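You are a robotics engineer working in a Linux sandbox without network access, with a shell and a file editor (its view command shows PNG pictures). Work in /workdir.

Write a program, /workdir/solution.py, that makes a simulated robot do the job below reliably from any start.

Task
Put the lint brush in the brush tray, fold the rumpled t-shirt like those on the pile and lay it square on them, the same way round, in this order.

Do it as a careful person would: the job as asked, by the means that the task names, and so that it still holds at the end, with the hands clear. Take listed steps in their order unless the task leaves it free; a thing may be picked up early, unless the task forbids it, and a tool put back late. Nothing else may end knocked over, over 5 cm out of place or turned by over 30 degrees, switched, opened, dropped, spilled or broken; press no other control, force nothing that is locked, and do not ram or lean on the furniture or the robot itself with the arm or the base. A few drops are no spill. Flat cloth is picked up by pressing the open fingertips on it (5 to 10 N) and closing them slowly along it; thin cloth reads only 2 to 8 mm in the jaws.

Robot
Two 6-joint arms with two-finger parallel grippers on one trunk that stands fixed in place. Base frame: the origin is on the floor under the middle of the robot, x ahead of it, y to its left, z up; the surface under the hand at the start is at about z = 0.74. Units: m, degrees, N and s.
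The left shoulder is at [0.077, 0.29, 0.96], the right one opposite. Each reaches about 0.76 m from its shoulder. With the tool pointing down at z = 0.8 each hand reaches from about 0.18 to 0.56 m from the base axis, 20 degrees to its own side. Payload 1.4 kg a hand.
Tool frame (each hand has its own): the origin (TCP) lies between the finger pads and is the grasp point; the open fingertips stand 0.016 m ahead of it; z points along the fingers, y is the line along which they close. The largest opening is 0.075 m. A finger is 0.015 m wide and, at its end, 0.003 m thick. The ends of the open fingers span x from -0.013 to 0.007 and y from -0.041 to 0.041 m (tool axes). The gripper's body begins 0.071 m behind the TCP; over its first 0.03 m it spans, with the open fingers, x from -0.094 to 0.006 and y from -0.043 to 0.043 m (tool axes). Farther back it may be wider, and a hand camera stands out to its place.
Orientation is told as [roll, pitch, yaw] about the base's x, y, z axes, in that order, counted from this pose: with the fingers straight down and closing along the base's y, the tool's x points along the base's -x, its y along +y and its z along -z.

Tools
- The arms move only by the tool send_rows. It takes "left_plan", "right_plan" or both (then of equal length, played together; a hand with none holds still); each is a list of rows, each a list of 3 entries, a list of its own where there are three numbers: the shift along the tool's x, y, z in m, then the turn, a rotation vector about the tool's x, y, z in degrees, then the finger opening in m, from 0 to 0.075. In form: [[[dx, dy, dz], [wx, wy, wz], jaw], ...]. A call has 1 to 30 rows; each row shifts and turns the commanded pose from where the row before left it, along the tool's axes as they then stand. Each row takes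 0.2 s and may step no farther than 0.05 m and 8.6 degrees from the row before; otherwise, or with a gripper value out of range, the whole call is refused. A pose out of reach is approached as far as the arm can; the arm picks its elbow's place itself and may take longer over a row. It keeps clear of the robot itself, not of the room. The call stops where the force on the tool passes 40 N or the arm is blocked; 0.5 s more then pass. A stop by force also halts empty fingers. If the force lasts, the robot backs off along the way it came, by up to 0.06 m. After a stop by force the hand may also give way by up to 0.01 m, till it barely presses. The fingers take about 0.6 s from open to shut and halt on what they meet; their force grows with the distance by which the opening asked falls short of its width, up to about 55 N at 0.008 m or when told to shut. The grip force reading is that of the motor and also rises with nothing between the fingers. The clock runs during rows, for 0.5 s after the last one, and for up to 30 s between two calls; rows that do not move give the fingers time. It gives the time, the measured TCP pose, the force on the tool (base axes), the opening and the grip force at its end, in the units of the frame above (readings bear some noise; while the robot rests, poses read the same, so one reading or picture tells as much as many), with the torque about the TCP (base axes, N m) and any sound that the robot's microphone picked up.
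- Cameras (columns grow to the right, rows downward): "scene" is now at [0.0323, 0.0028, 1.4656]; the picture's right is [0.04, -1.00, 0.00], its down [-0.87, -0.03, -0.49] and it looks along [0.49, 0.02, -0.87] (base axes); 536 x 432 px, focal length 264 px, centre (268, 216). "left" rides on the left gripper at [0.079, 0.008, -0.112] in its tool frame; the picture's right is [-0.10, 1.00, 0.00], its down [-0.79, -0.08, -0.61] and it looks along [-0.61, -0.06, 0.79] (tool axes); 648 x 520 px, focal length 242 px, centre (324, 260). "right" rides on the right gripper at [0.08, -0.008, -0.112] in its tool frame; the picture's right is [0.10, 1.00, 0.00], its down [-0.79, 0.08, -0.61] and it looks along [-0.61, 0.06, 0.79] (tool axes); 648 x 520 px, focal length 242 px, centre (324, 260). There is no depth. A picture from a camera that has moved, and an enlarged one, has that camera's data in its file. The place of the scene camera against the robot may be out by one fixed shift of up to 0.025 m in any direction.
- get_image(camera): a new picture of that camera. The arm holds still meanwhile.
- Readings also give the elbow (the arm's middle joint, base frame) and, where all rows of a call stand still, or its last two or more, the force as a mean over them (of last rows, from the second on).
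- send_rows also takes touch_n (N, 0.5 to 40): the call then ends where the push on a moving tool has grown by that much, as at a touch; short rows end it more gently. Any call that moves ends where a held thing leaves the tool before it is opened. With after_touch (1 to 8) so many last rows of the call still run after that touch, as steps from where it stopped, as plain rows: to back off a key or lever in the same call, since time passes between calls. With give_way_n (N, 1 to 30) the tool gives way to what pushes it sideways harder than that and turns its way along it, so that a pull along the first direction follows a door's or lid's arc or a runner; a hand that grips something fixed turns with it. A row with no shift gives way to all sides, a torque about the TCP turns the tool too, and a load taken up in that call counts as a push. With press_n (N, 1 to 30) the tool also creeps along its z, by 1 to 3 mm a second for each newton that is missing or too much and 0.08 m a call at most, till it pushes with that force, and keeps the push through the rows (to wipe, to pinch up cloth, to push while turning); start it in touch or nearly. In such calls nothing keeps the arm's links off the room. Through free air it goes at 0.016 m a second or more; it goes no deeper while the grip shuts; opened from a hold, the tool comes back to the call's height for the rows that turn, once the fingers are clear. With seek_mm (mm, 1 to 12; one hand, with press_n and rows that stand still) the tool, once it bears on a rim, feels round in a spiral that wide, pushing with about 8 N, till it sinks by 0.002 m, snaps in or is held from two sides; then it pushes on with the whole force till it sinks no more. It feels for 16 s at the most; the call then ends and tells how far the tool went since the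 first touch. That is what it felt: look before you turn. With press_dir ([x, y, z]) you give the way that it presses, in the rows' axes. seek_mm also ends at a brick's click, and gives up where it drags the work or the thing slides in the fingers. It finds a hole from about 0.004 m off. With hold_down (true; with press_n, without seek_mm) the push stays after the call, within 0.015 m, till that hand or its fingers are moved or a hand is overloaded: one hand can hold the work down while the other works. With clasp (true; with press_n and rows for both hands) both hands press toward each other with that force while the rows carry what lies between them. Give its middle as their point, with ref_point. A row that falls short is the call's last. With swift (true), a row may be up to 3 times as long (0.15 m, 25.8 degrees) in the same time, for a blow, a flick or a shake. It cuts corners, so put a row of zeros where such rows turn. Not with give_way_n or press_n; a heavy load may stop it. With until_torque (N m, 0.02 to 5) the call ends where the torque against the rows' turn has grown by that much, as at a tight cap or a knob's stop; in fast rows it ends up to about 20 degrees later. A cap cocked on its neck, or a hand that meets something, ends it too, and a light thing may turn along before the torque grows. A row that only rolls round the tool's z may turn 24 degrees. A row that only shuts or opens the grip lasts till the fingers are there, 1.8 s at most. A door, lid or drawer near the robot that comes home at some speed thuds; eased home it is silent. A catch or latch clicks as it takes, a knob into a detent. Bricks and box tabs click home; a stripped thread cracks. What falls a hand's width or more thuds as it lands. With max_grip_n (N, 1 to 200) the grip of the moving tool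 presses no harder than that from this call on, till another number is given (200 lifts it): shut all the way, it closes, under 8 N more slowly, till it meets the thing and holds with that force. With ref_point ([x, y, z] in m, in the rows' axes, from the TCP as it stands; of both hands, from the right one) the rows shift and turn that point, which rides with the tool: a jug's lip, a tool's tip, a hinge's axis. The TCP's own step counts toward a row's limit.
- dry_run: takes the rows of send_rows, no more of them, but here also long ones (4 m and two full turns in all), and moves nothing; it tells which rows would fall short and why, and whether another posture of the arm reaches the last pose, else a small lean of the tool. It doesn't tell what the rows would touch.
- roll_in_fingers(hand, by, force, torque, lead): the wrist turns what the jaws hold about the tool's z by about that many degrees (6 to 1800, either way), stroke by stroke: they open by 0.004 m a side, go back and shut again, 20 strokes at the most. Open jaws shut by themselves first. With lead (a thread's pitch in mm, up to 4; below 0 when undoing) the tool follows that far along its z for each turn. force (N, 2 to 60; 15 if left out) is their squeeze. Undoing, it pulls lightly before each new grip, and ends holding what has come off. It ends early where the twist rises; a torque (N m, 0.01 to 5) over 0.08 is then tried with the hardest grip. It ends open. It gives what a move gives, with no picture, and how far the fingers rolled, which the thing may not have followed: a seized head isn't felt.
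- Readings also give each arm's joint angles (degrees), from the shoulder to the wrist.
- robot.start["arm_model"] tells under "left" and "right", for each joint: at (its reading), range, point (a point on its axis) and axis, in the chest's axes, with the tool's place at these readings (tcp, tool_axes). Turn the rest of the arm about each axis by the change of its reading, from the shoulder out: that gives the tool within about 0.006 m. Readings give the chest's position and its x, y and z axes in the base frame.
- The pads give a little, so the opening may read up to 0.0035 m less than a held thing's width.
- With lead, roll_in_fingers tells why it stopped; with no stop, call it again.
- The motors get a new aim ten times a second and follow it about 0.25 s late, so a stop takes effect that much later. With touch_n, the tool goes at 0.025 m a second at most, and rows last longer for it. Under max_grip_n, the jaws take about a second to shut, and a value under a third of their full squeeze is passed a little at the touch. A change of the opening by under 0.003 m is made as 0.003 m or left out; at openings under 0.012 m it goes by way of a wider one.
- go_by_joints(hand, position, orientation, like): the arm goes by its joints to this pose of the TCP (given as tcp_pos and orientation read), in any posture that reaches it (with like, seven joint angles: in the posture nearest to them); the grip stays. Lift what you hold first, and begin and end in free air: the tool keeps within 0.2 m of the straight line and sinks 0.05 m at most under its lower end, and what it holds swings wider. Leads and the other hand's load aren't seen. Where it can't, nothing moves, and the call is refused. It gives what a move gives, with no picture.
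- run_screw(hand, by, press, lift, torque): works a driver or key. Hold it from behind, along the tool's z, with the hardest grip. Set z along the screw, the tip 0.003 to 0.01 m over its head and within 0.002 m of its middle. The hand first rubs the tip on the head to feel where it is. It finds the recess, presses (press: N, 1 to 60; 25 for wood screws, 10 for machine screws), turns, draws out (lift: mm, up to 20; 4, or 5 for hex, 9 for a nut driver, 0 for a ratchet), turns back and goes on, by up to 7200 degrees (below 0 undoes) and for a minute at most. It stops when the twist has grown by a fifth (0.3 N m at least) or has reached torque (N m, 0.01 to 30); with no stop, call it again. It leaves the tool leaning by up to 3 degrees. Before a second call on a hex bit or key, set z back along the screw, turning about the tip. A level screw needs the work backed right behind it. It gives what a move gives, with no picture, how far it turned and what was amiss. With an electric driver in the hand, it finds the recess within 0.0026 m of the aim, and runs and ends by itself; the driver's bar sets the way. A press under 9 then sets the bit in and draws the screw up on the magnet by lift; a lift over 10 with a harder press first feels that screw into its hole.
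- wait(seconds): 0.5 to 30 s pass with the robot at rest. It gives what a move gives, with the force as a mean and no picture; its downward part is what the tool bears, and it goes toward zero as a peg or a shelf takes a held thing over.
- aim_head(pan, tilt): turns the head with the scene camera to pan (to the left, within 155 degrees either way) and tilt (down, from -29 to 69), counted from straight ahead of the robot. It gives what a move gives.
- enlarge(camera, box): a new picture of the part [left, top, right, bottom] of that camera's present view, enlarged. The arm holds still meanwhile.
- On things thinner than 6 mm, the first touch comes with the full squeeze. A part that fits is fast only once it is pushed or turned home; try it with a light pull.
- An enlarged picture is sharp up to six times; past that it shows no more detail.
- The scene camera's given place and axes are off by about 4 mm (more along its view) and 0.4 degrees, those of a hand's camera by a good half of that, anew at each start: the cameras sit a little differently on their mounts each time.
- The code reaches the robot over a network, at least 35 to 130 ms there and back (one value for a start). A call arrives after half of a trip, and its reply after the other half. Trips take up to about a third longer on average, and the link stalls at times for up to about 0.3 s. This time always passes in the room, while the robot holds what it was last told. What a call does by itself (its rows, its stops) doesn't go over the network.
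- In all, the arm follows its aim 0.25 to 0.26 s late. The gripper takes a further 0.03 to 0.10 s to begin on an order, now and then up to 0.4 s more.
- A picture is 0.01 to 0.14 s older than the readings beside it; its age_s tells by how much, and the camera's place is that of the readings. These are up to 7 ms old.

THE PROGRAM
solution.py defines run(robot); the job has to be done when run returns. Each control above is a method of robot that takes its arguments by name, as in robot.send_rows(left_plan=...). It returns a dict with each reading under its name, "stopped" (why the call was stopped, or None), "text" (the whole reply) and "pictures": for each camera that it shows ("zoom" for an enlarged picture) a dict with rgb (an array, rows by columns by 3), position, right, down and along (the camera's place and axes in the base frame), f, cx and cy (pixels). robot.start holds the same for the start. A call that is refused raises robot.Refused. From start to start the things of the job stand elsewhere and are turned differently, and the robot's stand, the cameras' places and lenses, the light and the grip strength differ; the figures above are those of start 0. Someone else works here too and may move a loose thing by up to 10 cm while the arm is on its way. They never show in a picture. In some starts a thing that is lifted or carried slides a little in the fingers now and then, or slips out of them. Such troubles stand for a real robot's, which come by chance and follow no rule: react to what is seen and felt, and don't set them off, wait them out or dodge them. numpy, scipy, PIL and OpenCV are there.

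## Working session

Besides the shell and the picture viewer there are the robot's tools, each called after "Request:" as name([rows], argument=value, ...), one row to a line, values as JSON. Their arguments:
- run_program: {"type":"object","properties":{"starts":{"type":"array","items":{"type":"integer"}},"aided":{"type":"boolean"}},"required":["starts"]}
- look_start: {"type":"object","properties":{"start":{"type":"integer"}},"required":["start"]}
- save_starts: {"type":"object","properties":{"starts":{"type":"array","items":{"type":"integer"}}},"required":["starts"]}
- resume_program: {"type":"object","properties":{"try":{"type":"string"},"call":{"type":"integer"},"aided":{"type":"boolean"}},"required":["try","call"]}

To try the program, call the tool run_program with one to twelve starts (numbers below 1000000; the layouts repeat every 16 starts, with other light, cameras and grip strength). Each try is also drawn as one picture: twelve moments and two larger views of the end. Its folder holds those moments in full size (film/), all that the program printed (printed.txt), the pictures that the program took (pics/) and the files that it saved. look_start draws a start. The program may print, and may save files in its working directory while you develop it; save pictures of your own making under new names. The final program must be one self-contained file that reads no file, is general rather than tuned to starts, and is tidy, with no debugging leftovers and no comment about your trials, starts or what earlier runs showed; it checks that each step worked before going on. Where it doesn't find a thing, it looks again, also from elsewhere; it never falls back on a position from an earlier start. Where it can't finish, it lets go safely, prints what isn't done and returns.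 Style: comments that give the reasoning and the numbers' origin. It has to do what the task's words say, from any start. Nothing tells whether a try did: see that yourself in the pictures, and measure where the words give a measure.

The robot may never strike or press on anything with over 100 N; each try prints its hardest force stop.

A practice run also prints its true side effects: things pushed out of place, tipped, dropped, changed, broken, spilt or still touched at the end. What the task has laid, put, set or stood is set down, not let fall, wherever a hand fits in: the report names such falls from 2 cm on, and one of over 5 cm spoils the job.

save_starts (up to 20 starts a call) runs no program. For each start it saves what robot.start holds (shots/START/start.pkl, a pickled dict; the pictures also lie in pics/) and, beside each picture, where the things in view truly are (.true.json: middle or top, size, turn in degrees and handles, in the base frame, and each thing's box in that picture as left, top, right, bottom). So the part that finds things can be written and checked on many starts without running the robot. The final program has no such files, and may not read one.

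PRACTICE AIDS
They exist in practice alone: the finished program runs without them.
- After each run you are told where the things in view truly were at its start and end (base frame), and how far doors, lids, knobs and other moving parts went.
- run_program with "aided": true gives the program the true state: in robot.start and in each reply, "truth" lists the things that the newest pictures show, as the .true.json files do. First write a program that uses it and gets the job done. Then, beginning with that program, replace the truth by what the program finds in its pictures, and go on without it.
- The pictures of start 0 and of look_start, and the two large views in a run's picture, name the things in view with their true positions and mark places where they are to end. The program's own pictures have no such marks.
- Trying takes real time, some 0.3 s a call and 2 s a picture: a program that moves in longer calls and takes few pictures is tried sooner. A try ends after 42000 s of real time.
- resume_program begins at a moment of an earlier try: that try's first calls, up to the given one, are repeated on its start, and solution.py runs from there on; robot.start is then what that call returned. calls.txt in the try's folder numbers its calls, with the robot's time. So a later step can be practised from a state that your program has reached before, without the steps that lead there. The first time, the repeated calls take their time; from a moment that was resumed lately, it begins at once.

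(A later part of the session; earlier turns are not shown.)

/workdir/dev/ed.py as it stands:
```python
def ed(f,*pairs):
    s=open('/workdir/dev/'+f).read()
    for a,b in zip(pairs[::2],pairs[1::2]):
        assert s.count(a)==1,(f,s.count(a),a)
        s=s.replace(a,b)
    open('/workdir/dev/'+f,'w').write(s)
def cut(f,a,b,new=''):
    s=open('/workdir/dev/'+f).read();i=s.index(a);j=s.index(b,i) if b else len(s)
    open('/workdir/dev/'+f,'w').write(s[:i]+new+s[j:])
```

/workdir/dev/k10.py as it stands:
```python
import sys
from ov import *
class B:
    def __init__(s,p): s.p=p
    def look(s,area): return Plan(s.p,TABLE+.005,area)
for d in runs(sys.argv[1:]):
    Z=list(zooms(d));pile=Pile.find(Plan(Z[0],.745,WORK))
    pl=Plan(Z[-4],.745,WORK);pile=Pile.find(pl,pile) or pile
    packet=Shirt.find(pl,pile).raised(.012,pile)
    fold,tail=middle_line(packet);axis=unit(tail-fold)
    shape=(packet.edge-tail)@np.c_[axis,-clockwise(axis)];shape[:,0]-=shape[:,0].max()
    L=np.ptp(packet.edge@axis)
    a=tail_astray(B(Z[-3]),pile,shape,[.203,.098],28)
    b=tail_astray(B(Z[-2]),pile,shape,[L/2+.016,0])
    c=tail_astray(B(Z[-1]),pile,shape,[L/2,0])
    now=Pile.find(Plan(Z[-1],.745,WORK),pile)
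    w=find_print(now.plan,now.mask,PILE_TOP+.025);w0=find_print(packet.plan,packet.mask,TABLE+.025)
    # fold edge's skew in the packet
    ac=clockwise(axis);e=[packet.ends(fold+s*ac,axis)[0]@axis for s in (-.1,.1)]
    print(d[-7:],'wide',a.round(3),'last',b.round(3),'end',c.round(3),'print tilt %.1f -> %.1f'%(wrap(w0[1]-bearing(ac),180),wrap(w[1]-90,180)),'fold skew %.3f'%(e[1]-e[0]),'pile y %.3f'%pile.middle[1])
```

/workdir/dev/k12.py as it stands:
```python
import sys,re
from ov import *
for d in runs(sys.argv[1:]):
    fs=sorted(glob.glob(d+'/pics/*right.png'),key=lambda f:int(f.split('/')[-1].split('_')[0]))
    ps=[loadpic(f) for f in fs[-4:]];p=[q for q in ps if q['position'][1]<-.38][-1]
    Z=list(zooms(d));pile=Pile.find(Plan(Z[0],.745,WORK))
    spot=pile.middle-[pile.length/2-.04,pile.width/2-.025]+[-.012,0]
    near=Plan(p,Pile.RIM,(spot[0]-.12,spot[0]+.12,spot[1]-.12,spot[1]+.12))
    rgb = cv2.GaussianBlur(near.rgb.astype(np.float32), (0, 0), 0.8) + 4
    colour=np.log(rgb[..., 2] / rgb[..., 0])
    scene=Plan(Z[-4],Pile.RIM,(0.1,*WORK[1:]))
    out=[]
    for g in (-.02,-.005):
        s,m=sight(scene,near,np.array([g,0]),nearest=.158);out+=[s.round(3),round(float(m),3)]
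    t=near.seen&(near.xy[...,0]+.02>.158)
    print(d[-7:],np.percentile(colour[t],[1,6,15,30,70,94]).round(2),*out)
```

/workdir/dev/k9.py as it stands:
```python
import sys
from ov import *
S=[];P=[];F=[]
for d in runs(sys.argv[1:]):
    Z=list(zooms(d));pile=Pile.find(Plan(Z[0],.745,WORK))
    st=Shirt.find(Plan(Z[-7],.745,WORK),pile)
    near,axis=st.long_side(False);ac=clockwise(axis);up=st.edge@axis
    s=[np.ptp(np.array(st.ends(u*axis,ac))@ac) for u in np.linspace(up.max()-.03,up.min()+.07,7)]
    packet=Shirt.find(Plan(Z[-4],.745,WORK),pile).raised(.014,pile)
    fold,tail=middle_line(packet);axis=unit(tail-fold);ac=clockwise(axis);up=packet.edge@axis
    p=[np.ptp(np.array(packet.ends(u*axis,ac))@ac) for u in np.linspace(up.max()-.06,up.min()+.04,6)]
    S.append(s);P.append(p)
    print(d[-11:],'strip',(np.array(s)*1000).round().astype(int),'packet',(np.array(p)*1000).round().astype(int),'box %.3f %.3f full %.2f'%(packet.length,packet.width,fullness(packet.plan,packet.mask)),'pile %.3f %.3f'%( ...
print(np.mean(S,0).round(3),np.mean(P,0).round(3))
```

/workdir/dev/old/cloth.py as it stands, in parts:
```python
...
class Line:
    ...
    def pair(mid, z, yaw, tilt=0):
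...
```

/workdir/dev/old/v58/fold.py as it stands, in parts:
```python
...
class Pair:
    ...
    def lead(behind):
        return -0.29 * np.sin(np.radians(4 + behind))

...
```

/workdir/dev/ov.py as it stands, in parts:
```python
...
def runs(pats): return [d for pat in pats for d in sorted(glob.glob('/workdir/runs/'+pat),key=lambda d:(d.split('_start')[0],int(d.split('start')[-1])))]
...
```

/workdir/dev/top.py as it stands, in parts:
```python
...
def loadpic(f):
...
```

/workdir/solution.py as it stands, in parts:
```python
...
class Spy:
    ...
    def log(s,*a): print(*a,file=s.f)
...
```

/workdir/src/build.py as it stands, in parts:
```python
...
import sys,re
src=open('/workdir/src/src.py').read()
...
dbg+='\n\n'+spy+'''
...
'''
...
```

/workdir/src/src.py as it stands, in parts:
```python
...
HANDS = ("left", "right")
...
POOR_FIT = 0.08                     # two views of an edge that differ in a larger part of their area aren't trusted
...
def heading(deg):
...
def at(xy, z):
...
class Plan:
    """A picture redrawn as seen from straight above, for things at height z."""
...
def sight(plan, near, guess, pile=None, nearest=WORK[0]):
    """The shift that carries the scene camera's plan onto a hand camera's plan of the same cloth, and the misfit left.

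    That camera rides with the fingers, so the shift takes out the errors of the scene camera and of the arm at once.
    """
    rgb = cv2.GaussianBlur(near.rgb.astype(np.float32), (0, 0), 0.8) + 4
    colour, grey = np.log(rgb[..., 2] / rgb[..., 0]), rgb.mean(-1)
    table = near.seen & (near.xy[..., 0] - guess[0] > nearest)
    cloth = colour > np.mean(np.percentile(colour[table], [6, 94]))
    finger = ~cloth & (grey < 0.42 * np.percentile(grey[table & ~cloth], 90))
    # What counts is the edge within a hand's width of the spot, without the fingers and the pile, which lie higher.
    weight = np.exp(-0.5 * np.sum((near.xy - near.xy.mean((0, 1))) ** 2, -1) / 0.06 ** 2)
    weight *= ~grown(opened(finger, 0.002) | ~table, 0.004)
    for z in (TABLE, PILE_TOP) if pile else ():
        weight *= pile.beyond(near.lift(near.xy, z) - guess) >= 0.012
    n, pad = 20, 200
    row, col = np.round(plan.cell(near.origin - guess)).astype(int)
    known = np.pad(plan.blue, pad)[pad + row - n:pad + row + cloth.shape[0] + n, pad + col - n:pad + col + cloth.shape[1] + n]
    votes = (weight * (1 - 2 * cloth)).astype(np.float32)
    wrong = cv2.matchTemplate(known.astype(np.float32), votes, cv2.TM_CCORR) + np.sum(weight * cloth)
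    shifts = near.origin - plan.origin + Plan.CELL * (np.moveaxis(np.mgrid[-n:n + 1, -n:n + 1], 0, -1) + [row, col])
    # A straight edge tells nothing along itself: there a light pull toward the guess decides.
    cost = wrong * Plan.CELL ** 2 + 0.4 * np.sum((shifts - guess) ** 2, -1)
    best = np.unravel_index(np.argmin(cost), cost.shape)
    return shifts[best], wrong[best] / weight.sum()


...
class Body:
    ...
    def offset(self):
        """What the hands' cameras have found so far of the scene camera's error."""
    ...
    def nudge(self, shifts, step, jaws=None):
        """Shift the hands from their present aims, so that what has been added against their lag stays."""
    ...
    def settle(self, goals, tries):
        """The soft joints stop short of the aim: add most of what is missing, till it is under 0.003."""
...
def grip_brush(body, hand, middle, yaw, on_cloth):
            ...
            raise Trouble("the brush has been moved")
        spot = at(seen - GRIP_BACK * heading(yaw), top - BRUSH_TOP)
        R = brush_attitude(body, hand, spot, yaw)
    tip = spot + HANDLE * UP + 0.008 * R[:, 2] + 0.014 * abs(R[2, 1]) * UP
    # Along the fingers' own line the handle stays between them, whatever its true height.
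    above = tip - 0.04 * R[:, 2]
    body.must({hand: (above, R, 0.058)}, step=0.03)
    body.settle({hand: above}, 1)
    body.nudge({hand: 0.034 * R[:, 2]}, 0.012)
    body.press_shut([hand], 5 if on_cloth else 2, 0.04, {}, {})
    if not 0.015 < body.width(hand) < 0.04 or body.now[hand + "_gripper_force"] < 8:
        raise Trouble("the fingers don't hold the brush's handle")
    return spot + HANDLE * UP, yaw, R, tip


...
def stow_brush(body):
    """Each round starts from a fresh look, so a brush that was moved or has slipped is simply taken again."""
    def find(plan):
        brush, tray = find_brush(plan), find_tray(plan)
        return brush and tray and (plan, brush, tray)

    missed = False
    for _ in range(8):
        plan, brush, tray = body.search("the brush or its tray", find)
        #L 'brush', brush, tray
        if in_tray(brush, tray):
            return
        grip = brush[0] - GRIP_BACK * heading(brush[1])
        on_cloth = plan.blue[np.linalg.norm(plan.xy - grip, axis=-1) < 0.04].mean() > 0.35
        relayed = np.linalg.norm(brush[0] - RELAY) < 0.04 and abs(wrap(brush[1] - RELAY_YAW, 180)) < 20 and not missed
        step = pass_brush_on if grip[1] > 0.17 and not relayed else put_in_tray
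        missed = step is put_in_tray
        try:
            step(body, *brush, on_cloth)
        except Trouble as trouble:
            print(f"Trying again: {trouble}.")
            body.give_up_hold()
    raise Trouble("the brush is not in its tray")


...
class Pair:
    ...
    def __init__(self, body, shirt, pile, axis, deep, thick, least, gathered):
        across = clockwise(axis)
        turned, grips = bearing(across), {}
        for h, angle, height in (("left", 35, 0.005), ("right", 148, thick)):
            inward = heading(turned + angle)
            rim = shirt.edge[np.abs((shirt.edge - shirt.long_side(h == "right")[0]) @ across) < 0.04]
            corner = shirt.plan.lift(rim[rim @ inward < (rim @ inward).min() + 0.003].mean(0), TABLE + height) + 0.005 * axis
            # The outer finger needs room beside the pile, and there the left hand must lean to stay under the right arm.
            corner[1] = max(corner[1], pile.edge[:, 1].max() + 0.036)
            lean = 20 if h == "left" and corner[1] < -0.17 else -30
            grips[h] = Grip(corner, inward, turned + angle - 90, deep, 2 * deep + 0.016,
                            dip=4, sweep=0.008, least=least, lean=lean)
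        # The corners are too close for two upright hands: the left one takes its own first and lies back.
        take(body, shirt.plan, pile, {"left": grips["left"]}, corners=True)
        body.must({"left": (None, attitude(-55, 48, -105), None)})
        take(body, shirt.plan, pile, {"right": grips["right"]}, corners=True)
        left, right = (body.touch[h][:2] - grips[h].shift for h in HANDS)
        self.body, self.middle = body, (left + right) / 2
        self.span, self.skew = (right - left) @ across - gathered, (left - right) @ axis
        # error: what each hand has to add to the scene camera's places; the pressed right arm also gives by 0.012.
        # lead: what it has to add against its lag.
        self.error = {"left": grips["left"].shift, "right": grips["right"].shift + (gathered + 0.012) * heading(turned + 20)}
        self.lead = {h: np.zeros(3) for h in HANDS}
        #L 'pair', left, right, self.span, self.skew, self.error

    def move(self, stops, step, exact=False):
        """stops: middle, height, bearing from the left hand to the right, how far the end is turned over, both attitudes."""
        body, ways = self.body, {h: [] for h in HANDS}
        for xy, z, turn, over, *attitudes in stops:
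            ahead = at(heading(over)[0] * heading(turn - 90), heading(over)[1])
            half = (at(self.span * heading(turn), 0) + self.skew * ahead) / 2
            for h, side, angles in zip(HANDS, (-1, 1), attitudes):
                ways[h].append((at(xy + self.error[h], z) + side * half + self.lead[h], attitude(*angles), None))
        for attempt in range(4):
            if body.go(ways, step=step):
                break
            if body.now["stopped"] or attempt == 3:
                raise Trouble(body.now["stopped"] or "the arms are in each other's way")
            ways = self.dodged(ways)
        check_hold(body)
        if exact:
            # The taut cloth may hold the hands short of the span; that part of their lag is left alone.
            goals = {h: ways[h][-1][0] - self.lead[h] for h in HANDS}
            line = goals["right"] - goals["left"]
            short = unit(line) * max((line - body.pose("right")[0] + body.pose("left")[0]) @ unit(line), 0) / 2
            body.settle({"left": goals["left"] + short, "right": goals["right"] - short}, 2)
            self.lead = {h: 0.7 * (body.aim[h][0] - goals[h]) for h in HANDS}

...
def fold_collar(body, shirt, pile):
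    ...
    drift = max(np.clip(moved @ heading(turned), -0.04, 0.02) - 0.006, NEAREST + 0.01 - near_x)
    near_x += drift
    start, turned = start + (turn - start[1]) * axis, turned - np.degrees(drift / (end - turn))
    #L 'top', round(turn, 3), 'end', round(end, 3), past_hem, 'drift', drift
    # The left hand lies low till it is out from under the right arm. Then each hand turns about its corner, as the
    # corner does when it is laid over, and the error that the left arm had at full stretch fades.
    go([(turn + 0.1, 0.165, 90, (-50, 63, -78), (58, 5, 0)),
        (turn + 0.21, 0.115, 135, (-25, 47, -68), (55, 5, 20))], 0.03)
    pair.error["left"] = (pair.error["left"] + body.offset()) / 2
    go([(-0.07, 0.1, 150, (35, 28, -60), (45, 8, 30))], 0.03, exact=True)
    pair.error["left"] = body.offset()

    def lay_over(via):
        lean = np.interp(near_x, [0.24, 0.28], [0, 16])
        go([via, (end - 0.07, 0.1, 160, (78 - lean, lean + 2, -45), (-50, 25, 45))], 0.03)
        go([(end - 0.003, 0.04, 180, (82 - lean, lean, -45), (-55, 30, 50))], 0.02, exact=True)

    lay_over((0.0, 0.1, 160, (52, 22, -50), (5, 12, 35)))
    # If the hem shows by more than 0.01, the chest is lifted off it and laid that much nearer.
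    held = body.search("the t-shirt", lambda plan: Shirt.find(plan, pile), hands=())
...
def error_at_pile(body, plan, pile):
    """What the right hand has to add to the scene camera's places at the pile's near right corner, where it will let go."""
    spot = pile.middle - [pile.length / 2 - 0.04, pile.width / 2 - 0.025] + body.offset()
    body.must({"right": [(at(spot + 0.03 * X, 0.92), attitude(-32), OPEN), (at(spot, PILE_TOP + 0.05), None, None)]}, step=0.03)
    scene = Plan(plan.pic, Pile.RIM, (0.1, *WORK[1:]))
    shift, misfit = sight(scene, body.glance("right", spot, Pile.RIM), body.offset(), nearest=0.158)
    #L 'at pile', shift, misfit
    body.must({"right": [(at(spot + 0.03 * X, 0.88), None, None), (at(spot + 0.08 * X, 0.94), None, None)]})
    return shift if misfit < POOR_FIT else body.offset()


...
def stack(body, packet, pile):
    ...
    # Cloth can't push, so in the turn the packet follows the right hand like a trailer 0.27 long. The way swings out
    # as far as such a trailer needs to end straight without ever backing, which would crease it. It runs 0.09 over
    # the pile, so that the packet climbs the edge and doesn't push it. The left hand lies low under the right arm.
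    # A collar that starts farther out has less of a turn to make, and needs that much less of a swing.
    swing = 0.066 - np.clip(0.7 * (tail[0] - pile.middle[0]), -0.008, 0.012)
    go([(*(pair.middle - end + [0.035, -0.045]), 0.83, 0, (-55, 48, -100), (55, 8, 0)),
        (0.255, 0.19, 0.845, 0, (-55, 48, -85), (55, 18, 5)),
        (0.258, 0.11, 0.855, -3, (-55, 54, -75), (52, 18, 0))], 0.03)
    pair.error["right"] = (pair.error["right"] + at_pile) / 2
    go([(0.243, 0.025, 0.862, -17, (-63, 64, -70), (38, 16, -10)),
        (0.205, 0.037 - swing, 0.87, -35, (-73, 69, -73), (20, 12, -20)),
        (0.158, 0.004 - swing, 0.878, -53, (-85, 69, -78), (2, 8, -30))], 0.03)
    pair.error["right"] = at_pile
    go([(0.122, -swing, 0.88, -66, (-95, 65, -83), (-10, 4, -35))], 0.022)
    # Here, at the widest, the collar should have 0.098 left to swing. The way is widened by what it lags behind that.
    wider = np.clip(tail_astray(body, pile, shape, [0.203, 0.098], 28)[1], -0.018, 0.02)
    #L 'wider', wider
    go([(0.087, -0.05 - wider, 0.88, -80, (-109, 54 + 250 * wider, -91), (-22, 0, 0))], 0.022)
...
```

View /workdir/view/a.png

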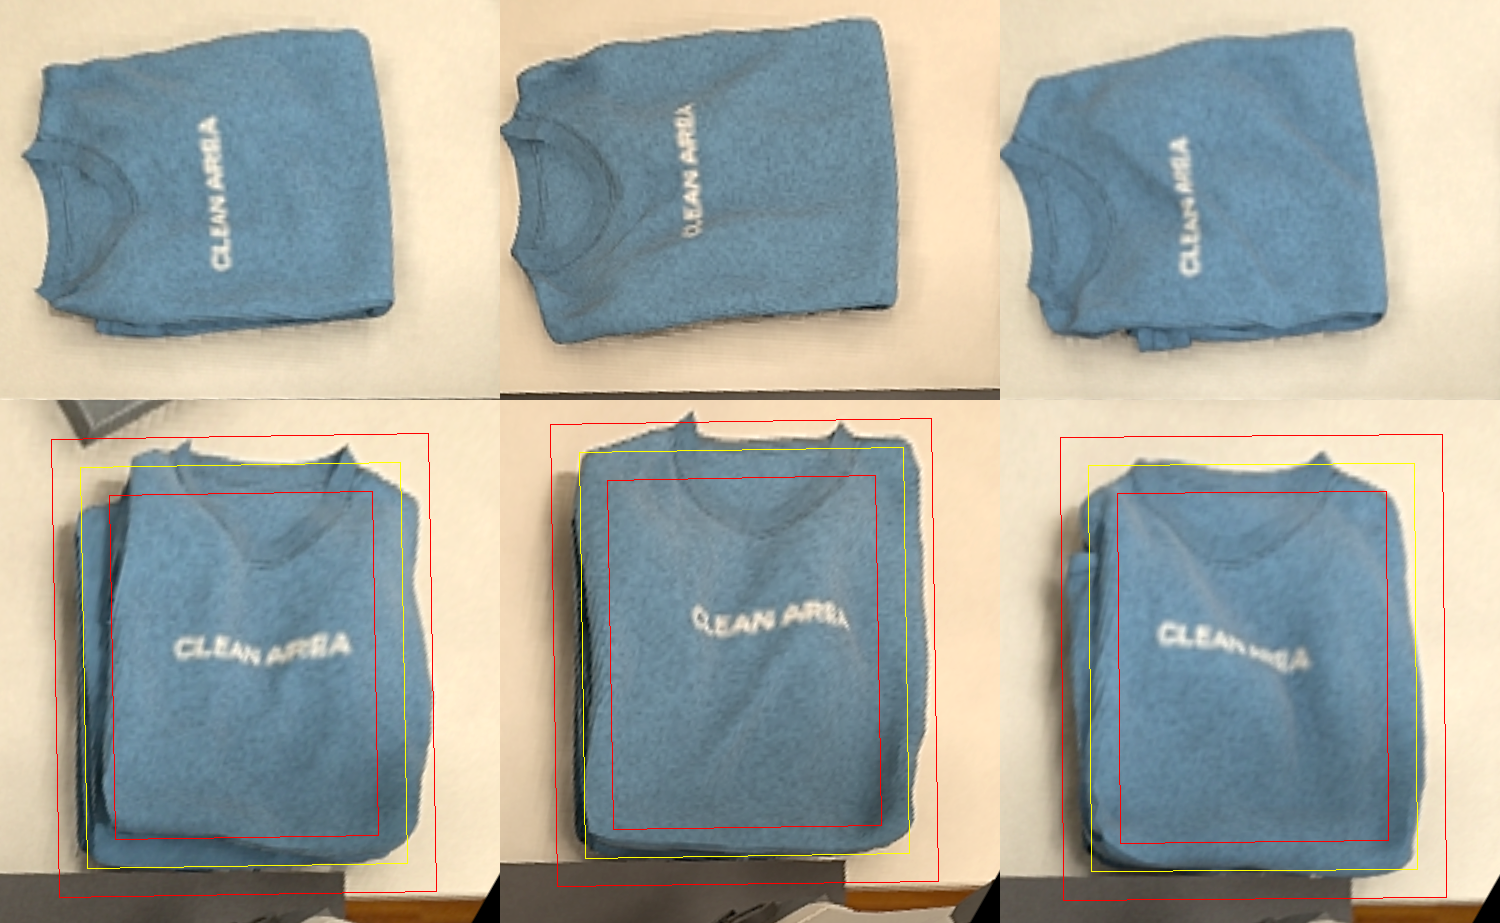

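```bash
cd /workdir/dev; cat > /tmp/e.py <<'E'
from ed import *
ed('../src/src.py',
'''    cloth = colour > np.mean(np.percentile(colour[table], [6, 94]))
''','''    # Cloth and table are about 0.75 apart in colour. The orange floor, if it shows, must not pull the limit down.
    low, high = np.percentile(colour[table], [6, 94])
    cloth = colour > max((low + high) / 2, high - 0.45)
''',
'''    body.nudge({hand: 0.034 * R[:, 2]}, 0.012)
''','''    body.nudge({hand: 0.034 * R[:, 2]}, 0.012)
    body.settle({hand: above + 0.034 * R[:, 2]}, 1)    # fingers that close above the handle's axis squeeze it out
''',
'''    for _ in range(8):
        plan, brush''','''    for _ in range(10):
        plan, brush''',
'''        self.error = {"left": grips["left"].shift, "right": grips["right"].shift + (gathered + 0.012) * heading(turned + 20)}
''','''        self.error = {"left": at(grips["left"].shift, 0),
                      "right": at(grips["right"].shift + (gathered + 0.012) * heading(turned + 20), 0)}
''',
'''at(xy + self.error[h], z) + side * half + self.lead[h]''','''at(xy, z) + side * half + self.error[h] + self.lead[h]''',
'''    pair.error["left"] = (pair.error["left"] + body.offset()) / 2
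''','''    pair.error["left"] = (pair.error["left"] + at(body.offset(), 0)) / 2
''',
'''    pair.error["left"] = body.offset()
''','''    pair.error["left"] = at(body.offset(), 0)
''',
'''    return shift if misfit < POOR_FIT else body.offset()
''','''    return at(shift if misfit < POOR_FIT else body.offset(), 0)
''',
'''    pair.error["right"] = (pair.error["right"] + at_pile) / 2
''','''    # An error along the left arm is mostly one of the wrist's pitch. As the hand lies over, half of it turns into height.
    pair.error["left"] -= (pair.error["left"][1] - body.offset()[1]) * at(Y, 1) / 2
    pair.error["right"] = (pair.error["right"] + at_pile) / 2
''')
E
PYTHONPATH=. python3 /tmp/e.py; cd ..; python3 src/build.py; python3 -c "import solution"; grep -n "error\[\|at_pile" solution.py; awk 'length>128{print FNR": "length}' solution.py; cd dev; python3 k12.py '073*' '075*'; cat > k13.py <<'E'
import sys
from ov import *
v=[]
for d in runs(sys.argv[1:]):
    for h in HANDS:
        fs=sorted(glob.glob(d+f'/pics/*{h}.png'),key=lambda f:int(f.split('/')[-1].split('_')[0]))
        for f in fs[-5:]:
            p=loadpic(f)
            if p['position'][1]<-.38: continue
            c=p['position']+p['along']*(.745-p['position'][2])/p['along'][2];c=(2*c+p['position'])/3
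            near=Plan(p,.745,(c[0]-.12,c[0]+.12,c[1]-.12,c[1]+.12))
            rgb = cv2.GaussianBlur(near.rgb.astype(np.float32), (0, 0), 0.8) + 4
            colour=np.log(rgb[..., 2] / rgb[..., 0]);t=near.seen&(near.xy[...,0]>.18)
            v.append(np.ptp(np.percentile(colour[t],[6,94])))
print(len(v),np.percentile(v,[0,5,50,95,100]))
E
python3 k13.py '075*'
```

```text
1088:                ways[h].append((at(xy, z) + side * half + self.error[h] + self.lead[h], attitude(*angles), None))
1259:    pair.error["left"] = (pair.error["left"] + at(body.offset(), 0)) / 2
1261:    pair.error["left"] = at(body.offset(), 0)
1323:def error_at_pile(body, plan, pile):
1373:    at_pile = error_at_pile(body, packet.plan, pile)
1394:    pair.error["left"] -= (pair.error["left"][1] - body.offset()[1]) * at(Y, 1) / 2
1395:    pair.error["right"] = (pair.error["right"] + at_pile) / 2
1399:    pair.error["right"] = at_pile
1415:    least = 0.195 - end[0] - np.array([pair.error["left"][0] + pair.skew / 2, at_pile[0] - pair.skew / 2])
start66 [-1.9  -1.07 -0.32 -0.28  0.4   0.45] [-0.004  0.001] 0.009 [-0.004  0.001] 0.01
start67 [-1.58 -0.56 -0.27 -0.22  0.47  0.5 ] [-0.024 -0.021] 0.013 [-0.024 -0.019] 0.017
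start68 [-1.78 -0.87 -0.27 -0.23  0.47  0.51] [-0.008 -0.013] 0.011 [-0.008 -0.013] 0.012
start69 [-1.93 -1.02 -0.38 -0.33  0.34  0.38] [-0.002  0.   ] 0.021 [-0.002  0.002] 0.021
start70 [-1.75 -0.85 -0.24 -0.21  0.47  0.52] [-0.012 -0.001] 0.015 [-0.012 -0.001] 0.016
start71 [-1.89 -1.07 -0.35 -0.31  0.39  0.42] [-0.006 -0.009] 0.013 [-0.006 -0.009] 0.013
start72 [-1.83 -0.88 -0.27 -0.24  0.45  0.5 ] [-0.02   0.005] 0.01 [-0.02   0.005] 0.011
start73 [-1.94 -1.18 -0.27 -0.22  0.45  0.49] [-0.008  0.011] 0.018 [-0.008  0.011] 0.017
start74 [-1.87 -1.11 -0.35 -0.29  0.39  0.44] [-0.008 -0.005] 0.012 [-0.008 -0.005] 0.013
start75 [-1.85 -1.   -0.3  -0.26  0.44  0.47] [-0.006 -0.005] 0.011 [-0.006 -0.005] 0.01
start76 [-1.87 -1.02 -0.31 -0.28  0.42  0.46] [-0.008  0.   ] 0.007 [-0.008  0.   ] 0.008
start77 [-1.88 -1.12 -0.33 -0.3   0.39  0.43] [-0.002 -0.005] 0.005 [-0.002 -0.005] 0.005
54 [0.10655668 0.14726307 0.80991198 0.87018792 0.89785739]
```

Request:
run_program(starts=[78,79,80,81,82,83])

```text
start 78: the program ran to its end; ended at 358 s after 208 calls; force stops 0; side effects: none; picture: runs/076_start78/film.png
truly, at the start (base frame, m): lint brush middle [0.354, 0.29, 0.752], turned 6.0 degrees; cleanroom t-shirt middle [0.451, -0.041, 0.754], its own corners (two of the hem, then the upper outer ends) [[0.212, 0.164, 0.742], [0.201, -0.19, 0.764], [0.577, -0.237, 0.743], [0.594, 0.231, 0.747]], the middle of its top edge [0.597, -0.049, 0.77], 44% lying open; folded cleanroom t-shirt middle [0.367, -0.396, 0.769], turned -89.0 degrees; folded cleanroom t-shirt middle [0.385, -0.403, 0.749], turned -91.0 degrees
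truly, at the end (base frame, m): lint brush middle [0.735, -0.314, 0.756], turned -98.0 degrees; brush tray top [0.737, -0.311, 0.744], turned -97.0 degrees; cleanroom t-shirt middle [0.333, -0.403, 0.794], its own corners (two of the hem, then the upper outer ends) [[0.421, -0.343, 0.784], [0.439, -0.491, 0.797], [0.316, -0.442, 0.792], [0.404, -0.46, 0.809]], the middle of its top edge [0.524, -0.412, 0.781], 27% lying open; folded cleanroom t-shirt middle [0.367, -0.396, 0.769], turned -89.0 degrees; folded cleanroom t-shirt middle [0.385, -0.403, 0.749], turned -91.0 degrees
The t-shirt lies on the pile: it passes the pile's edges by 1.0 cm and its middle is 0.8 cm off.

start 79: the program ran to its end; ended at 361 s after 204 calls; force stops 0; side effects: none; picture: runs/076_start79/film.png
truly, at the start (base frame, m): lint brush middle [0.346, 0.245, 0.752], turned -34.0 degrees; cleanroom t-shirt middle [0.451, -0.041, 0.754], its own corners (two of the hem, then the upper outer ends) [[0.212, 0.164, 0.742], [0.201, -0.19, 0.764], [0.577, -0.237, 0.743], [0.594, 0.231, 0.747]], the middle of its top edge [0.597, -0.049, 0.77], 44% lying open; folded cleanroom t-shirt middle [0.367, -0.396, 0.769], turned -89.0 degrees; folded cleanroom t-shirt middle [0.385, -0.403, 0.749], turned -91.0 degrees
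truly, at the end (base frame, m): lint brush middle [0.718, -0.333, 0.756], turned -92.0 degrees; brush tray top [0.719, -0.345, 0.744], turned -88.0 degrees; cleanroom t-shirt middle [0.341, -0.395, 0.792], its own corners (two of the hem, then the upper outer ends) [[0.437, -0.338, 0.785], [0.425, -0.473, 0.788], [0.363, -0.398, 0.786], [0.463, -0.361, 0.787]], the middle of its top edge [0.537, -0.408, 0.781], 30% lying open; folded cleanroom t-shirt middle [0.367, -0.396, 0.769], turned -89.0 degrees; folded cleanroom t-shirt middle [0.385, -0.403, 0.749], turned -91.0 degrees
The t-shirt lies on the pile: it passes the pile's edges by 1.5 cm and its middle is 0.6 cm off.

start 80: the program ran to its end; ended at 338 s after 204 calls; force stops 0; side effects: none; picture: runs/076_start80/film.png
truly, at the start (base frame, m): lint brush middle [0.439, 0.333, 0.752], turned -24.0 degrees; brush tray top [0.726, -0.392, 0.744], turned -59.0 degrees; cleanroom t-shirt middle [0.451, -0.041, 0.754], its own corners (two of the hem, then the upper outer ends) [[0.212, 0.164, 0.742], [0.201, -0.19, 0.764], [0.577, -0.237, 0.743], [0.594, 0.231, 0.747]], the middle of its top edge [0.597, -0.049, 0.77], 44% lying open; folded cleanroom t-shirt middle [0.367, -0.396, 0.769], turned -89.0 degrees; folded cleanroom t-shirt middle [0.385, -0.403, 0.749], turned -91.0 degrees
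truly, at the end (base frame, m): lint brush middle [0.752, -0.404, 0.756], turned -63.0 degrees; brush tray top [0.726, -0.392, 0.744], turned -59.0 degrees; cleanroom t-shirt middle [0.341, -0.397, 0.795], its own corners (two of the hem, then the upper outer ends) [[0.435, -0.348, 0.785], [0.444, -0.464, 0.792], [0.301, -0.451, 0.788], [0.444, -0.382, 0.785]], the middle of its top edge [0.528, -0.407, 0.781], 28% lying open; folded cleanroom t-shirt middle [0.367, -0.396, 0.769], turned -89.0 degrees; folded cleanroom t-shirt middle [0.385, -0.403, 0.749], turned -91.0 degrees
The t-shirt lies on the pile: it passes the pile's edges by 0.0 cm and its middle is 0.2 cm off.

start 81: the program ran to its end; ended at 336 s after 207 calls; force stops 0; side effects: none; picture: runs/076_start81/film.png
truly, at the start (base frame, m): lint brush middle [0.401, 0.337, 0.752], turned -8.0 degrees; cleanroom t-shirt middle [0.451, -0.041, 0.754], its own corners (two of the hem, then the upper outer ends) [[0.212, 0.164, 0.742], [0.201, -0.19, 0.764], [0.577, -0.237, 0.743], [0.594, 0.231, 0.747]], the middle of its top edge [0.597, -0.049, 0.77], 44% lying open; folded cleanroom t-shirt middle [0.367, -0.396, 0.769], turned -89.0 degrees; folded cleanroom t-shirt middle [0.385, -0.403, 0.749], turned -91.0 degrees
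truly, at the end (base frame, m): lint brush middle [0.694, -0.317, 0.756], turned -95.0 degrees; brush tray top [0.686, -0.323, 0.744], turned -89.0 degrees; cleanroom t-shirt middle [0.34, -0.404, 0.792], its own corners (two of the hem, then the upper outer ends) [[0.466, -0.36, 0.786], [0.442, -0.499, 0.787], [0.367, -0.424, 0.785], [0.402, -0.428, 0.801]], the middle of its top edge [0.534, -0.41, 0.781], 30% lying open; folded cleanroom t-shirt middle [0.367, -0.396, 0.769], turned -89.0 degrees; folded cleanroom t-shirt middle [0.385, -0.403, 0.749], turned -91.0 degrees
The t-shirt lies on the pile: it passes the pile's edges by 0.8 cm and its middle is 0.8 cm off.

start 82: the program ran to its end; ended at 359 s after 208 calls; force stops 0; side effects: none; picture: runs/076_start82/film.png
truly, at the start (base frame, m): lint brush middle [0.332, 0.304, 0.752], turned -35.0 degrees; brush tray top [0.738, -0.373, 0.744], turned -80.0 degrees; cleanroom t-shirt middle [0.451, -0.041, 0.754], its own corners (two of the hem, then the upper outer ends) [[0.212, 0.164, 0.742], [0.201, -0.19, 0.764], [0.577, -0.237, 0.743], [0.594, 0.231, 0.747]], the middle of its top edge [0.597, -0.049, 0.77], 44% lying open; folded cleanroom t-shirt middle [0.367, -0.396, 0.769], turned -89.0 degrees; folded cleanroom t-shirt middle [0.385, -0.403, 0.749], turned -91.0 degrees
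truly, at the end (base frame, m): lint brush middle [0.74, -0.359, 0.756], turned -81.0 degrees; brush tray top [0.736, -0.372, 0.744], turned -80.0 degrees; cleanroom t-shirt middle [0.341, -0.399, 0.792], its own corners (two of the hem, then the upper outer ends) [[0.466, -0.3, 0.794], [0.456, -0.462, 0.789], [0.342, -0.409, 0.784], [0.405, -0.43, 0.796]], the middle of its top edge [0.534, -0.405, 0.781], 29% lying open; folded cleanroom t-shirt middle [0.367, -0.396, 0.769], turned -89.0 degrees; folded cleanroom t-shirt middle [0.385, -0.403, 0.749], turned -91.0 degrees
The t-shirt lies on the pile: it passes the pile's edges by 0.9 cm and its middle is 0.3 cm off.

start 83: the program ran to its end; ended at 432 s after 251 calls; force stops 0; side effects: none; picture: runs/076_start83/film.png
truly, at the start (base frame, m): lint brush middle [0.41, 0.292, 0.752], turned 5.0 degrees; brush tray top [0.685, -0.365, 0.744], turned -86.0 degrees; cleanroom t-shirt middle [0.451, -0.041, 0.754], its own corners (two of the hem, then the upper outer ends) [[0.212, 0.164, 0.742], [0.201, -0.19, 0.764], [0.577, -0.237, 0.743], [0.594, 0.231, 0.747]], the middle of its top edge [0.597, -0.049, 0.77], 44% lying open; folded cleanroom t-shirt middle [0.367, -0.396, 0.769], turned -89.0 degrees; folded cleanroom t-shirt middle [0.385, -0.403, 0.749], turned -91.0 degrees; brush tray middle [0.685, -0.365, 0.752], turned -86.0 degrees
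truly, at the end (base frame, m): lint brush middle [0.777, -0.363, 0.756], turned -113.0 degrees; brush tray top [0.75, -0.366, 0.744], turned -104.0 degrees; cleanroom t-shirt middle [0.333, -0.394, 0.792], its own corners (two of the hem, then the upper outer ends) [[0.444, -0.342, 0.785], [0.444, -0.482, 0.786], [0.337, -0.412, 0.784], [0.425, -0.409, 0.785]], the middle of its top edge [0.521, -0.394, 0.781], 29% lying open; folded cleanroom t-shirt middle [0.367, -0.396, 0.769], turned -89.0 degrees; folded cleanroom t-shirt middle [0.385, -0.403, 0.749], turned -91.0 degrees
Trying again: the fingers don't hold the brush's handle.
Trying again: the fingers don't hold the brush's handle.
Trying again: the fingers don't hold the brush's handle.
The t-shirt lies on the pile: it passes the pile's edges by 0.5 cm and its middle is 1.7 cm off.
```

```bash
cd /workdir/dev; cp ../solution.py ../src/final_076.py; python3 ov.py '076*'; python3 k10.py '076*'; python3 k9.py '076*'; head -90 ../runs/076_start83/calls.txt | awk '{printf "%s:%s:%s ", $1,$2,$4}'; ls ../runs/076_start83/pics | grep png | head -24 | tr '\n' ' '; cat > k14.py <<'E'
import sys,glob,cv2,numpy as np
fs=sorted(glob.glob(f'/workdir/runs/{sys.argv[1]}/pics/*.png'),key=lambda f:int(f.split('/')[-1].split('_')[0]))
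fs=[f for f in fs if 'scene' not in f and '/000' not in f][:int(sys.argv[2])]
ims=[]
for f in fs:
    im=cv2.resize(cv2.imread(f),(380,250));cv2.putText(im,f.split('/')[-1],(2,14),0,.5,(0,255,0),1);ims.append(im)
while len(ims)%4: ims.append(ims[0]*0)
cv2.imwrite('/workdir/view/b.png',np.vstack([np.hstack(ims[i:i+4]) for i in range(0,len(ims),4)]))
E
python3 k14.py 076_start83 16
```

```text
start78 wide [ 0.    -0.003] last [0.012 0.015] end [ 0.    -0.015] print tilt -2.5 -> 1.6 fold skew -0.005 pile y -0.404
start79 wide [-0.004  0.012] last [0.004 0.003] end [ 0.004 -0.012] print tilt -4.1 -> -1.6 fold skew -0.014 pile y -0.387
start80 wide [0.008 0.   ] last [ 0.012 -0.009] end [ 0.004 -0.003] print tilt -2.8 -> 2.2 fold skew -0.003 pile y -0.404
start81 wide [-0.008  0.021] last [0.008 0.006] end [ 0.004 -0.012] print tilt -2.2 -> 2.1 fold skew -0.012 pile y -0.397
start82 wide [ 0.024 -0.018] last [ 0.004 -0.03 ] end [ 0.004 -0.015] print tilt -2.4 -> -0.9 fold skew -0.001 pile y -0.387
start83 wide [ 0.004 -0.021] last [ 0.008 -0.009] end [-0.012 -0.015] print tilt -2.7 -> -0.5 fold skew -0.004 pile y -0.396
076_start78 strip [235 259 266 276 269 265 254] packet [253 259 266 269 269 275] box 0.369 0.276 full 0.91 pile 0.358 0.285
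076_start79 strip [245 264 275 277 275 271 258] packet [276 286 278 284 285 283] box 0.366 0.301 full 0.89 pile 0.349 0.277
076_start80 strip [229 261 274 274 272 267 263] packet [261 279 277 287 289 288] box 0.363 0.290 full 0.91 pile 0.359 0.287
076_start81 strip [263 281 286 279 275 277 276] packet [285 311 305 295 293 289] box 0.379 0.313 full 0.90 pile 0.360 0.287
076_start82 strip [265 275 285 289 281 275 261] packet [261 290 296 299 298 300] box 0.374 0.303 full 0.91 pile 0.356 0.283
076_start83 strip [281 281 283 279 277 273 265] packet [268 287 286 290 290 288] box 0.366 0.298 full 0.91 pile 0.355 0.283
[0.253 0.27  0.278 0.279 0.275 0.271 0.263] [0.267 0.285 0.285 0.287 0.287 0.287]
1:1.1:aim_head 2:1.2:get_image 3:3.7:send_rows 4:3.8:enlarge 5:6.0:send_rows 6:6.1:get_image 7:7.4:send_rows 8:8.5:send_rows 9:9.3:send_rows 10:13.8:send_rows 11:14.8:send_rows 12:16.6:send_rows 13:17.5:send_rows 14:19.5:send_rows 15:21.5:send_rows 16:21.5:enlarge 17:24.1:send_rows 18:26.7:send_rows 19:26.8:get_image 20:28.1:send_rows 21:28.8:send_rows 22:30.0:send_rows 23:30.7:send_rows 24:33.9:send_rows 25:35.4:send_rows 26:36.1:send_rows 27:36.2:enlarge 28:41.4:send_rows 29:41.5:get_image 30:42.4:send_rows 31:43.2:send_rows 32:44.4:send_rows 33:45.1:send_rows 34:46.9:send_rows 35:48.5:send_rows 36:51.6:send_rows 37:51.7:enlarge 38:54.3:send_rows 39:59.1:send_rows 40:59.1:get_image 41:60.3:send_rows 42:61.1:send_rows 43:62.2:send_rows 44:63.0:send_rows 45:66.0:send_rows 46:66.9:send_rows 47:67.8:send_rows 48:69.6:send_rows 49:70.7:send_rows 50:73.9:send_rows 51:75.7:send_rows 52:75.7:enlarge 53:78.5:send_rows 54:82.3:send_rows 55:82.3:get_image 56:83.5:send_rows 57:84.3:send_rows 58:85.4:send_rows 59:86.2:send_rows 60:88.8:send_rows 61:89.7:send_rows 62:90.5:send_rows 63:92.1:send_rows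 64:93.2:send_rows 65:97.8:send_rows 66:99.6:send_rows 67:99.6:enlarge 68:102.3:send_rows 69:106.5:send_rows 70:106.5:get_image 71:107.7:send_rows 72:108.5:send_rows 73:109.7:send_rows 74:110.4:send_rows 75:113.1:send_rows 76:114.1:send_rows 77:114.8:send_rows 78:116.4:send_rows 79:117.5:send_rows 80:121.9:send_rows 81:123.7:send_rows 82:123.8:enlarge 83:123.8:enlarge 84:123.9:enlarge 85:130.8:send_rows 86:132.7:send_rows 87:133.7:send_rows 88:134.5:send_rows 89:135.2:send_rows 90:136.2:send_rows 000_left.png 000_right.png 000_scene.png 002_scene.png 004_zoom.png 006_left.png 019_zoom.png 023_right.png 032_zoom.png 035_right.png 044_zoom.png 048_right.png 063_zoom.png 067_right.png 081_zoom.png 085_right.png 099_zoom.png 100_zoom.png 101_zoom.png 113_zoom.png 115_left.png 133_zoom.png 136_left.png 137_right.png 
```

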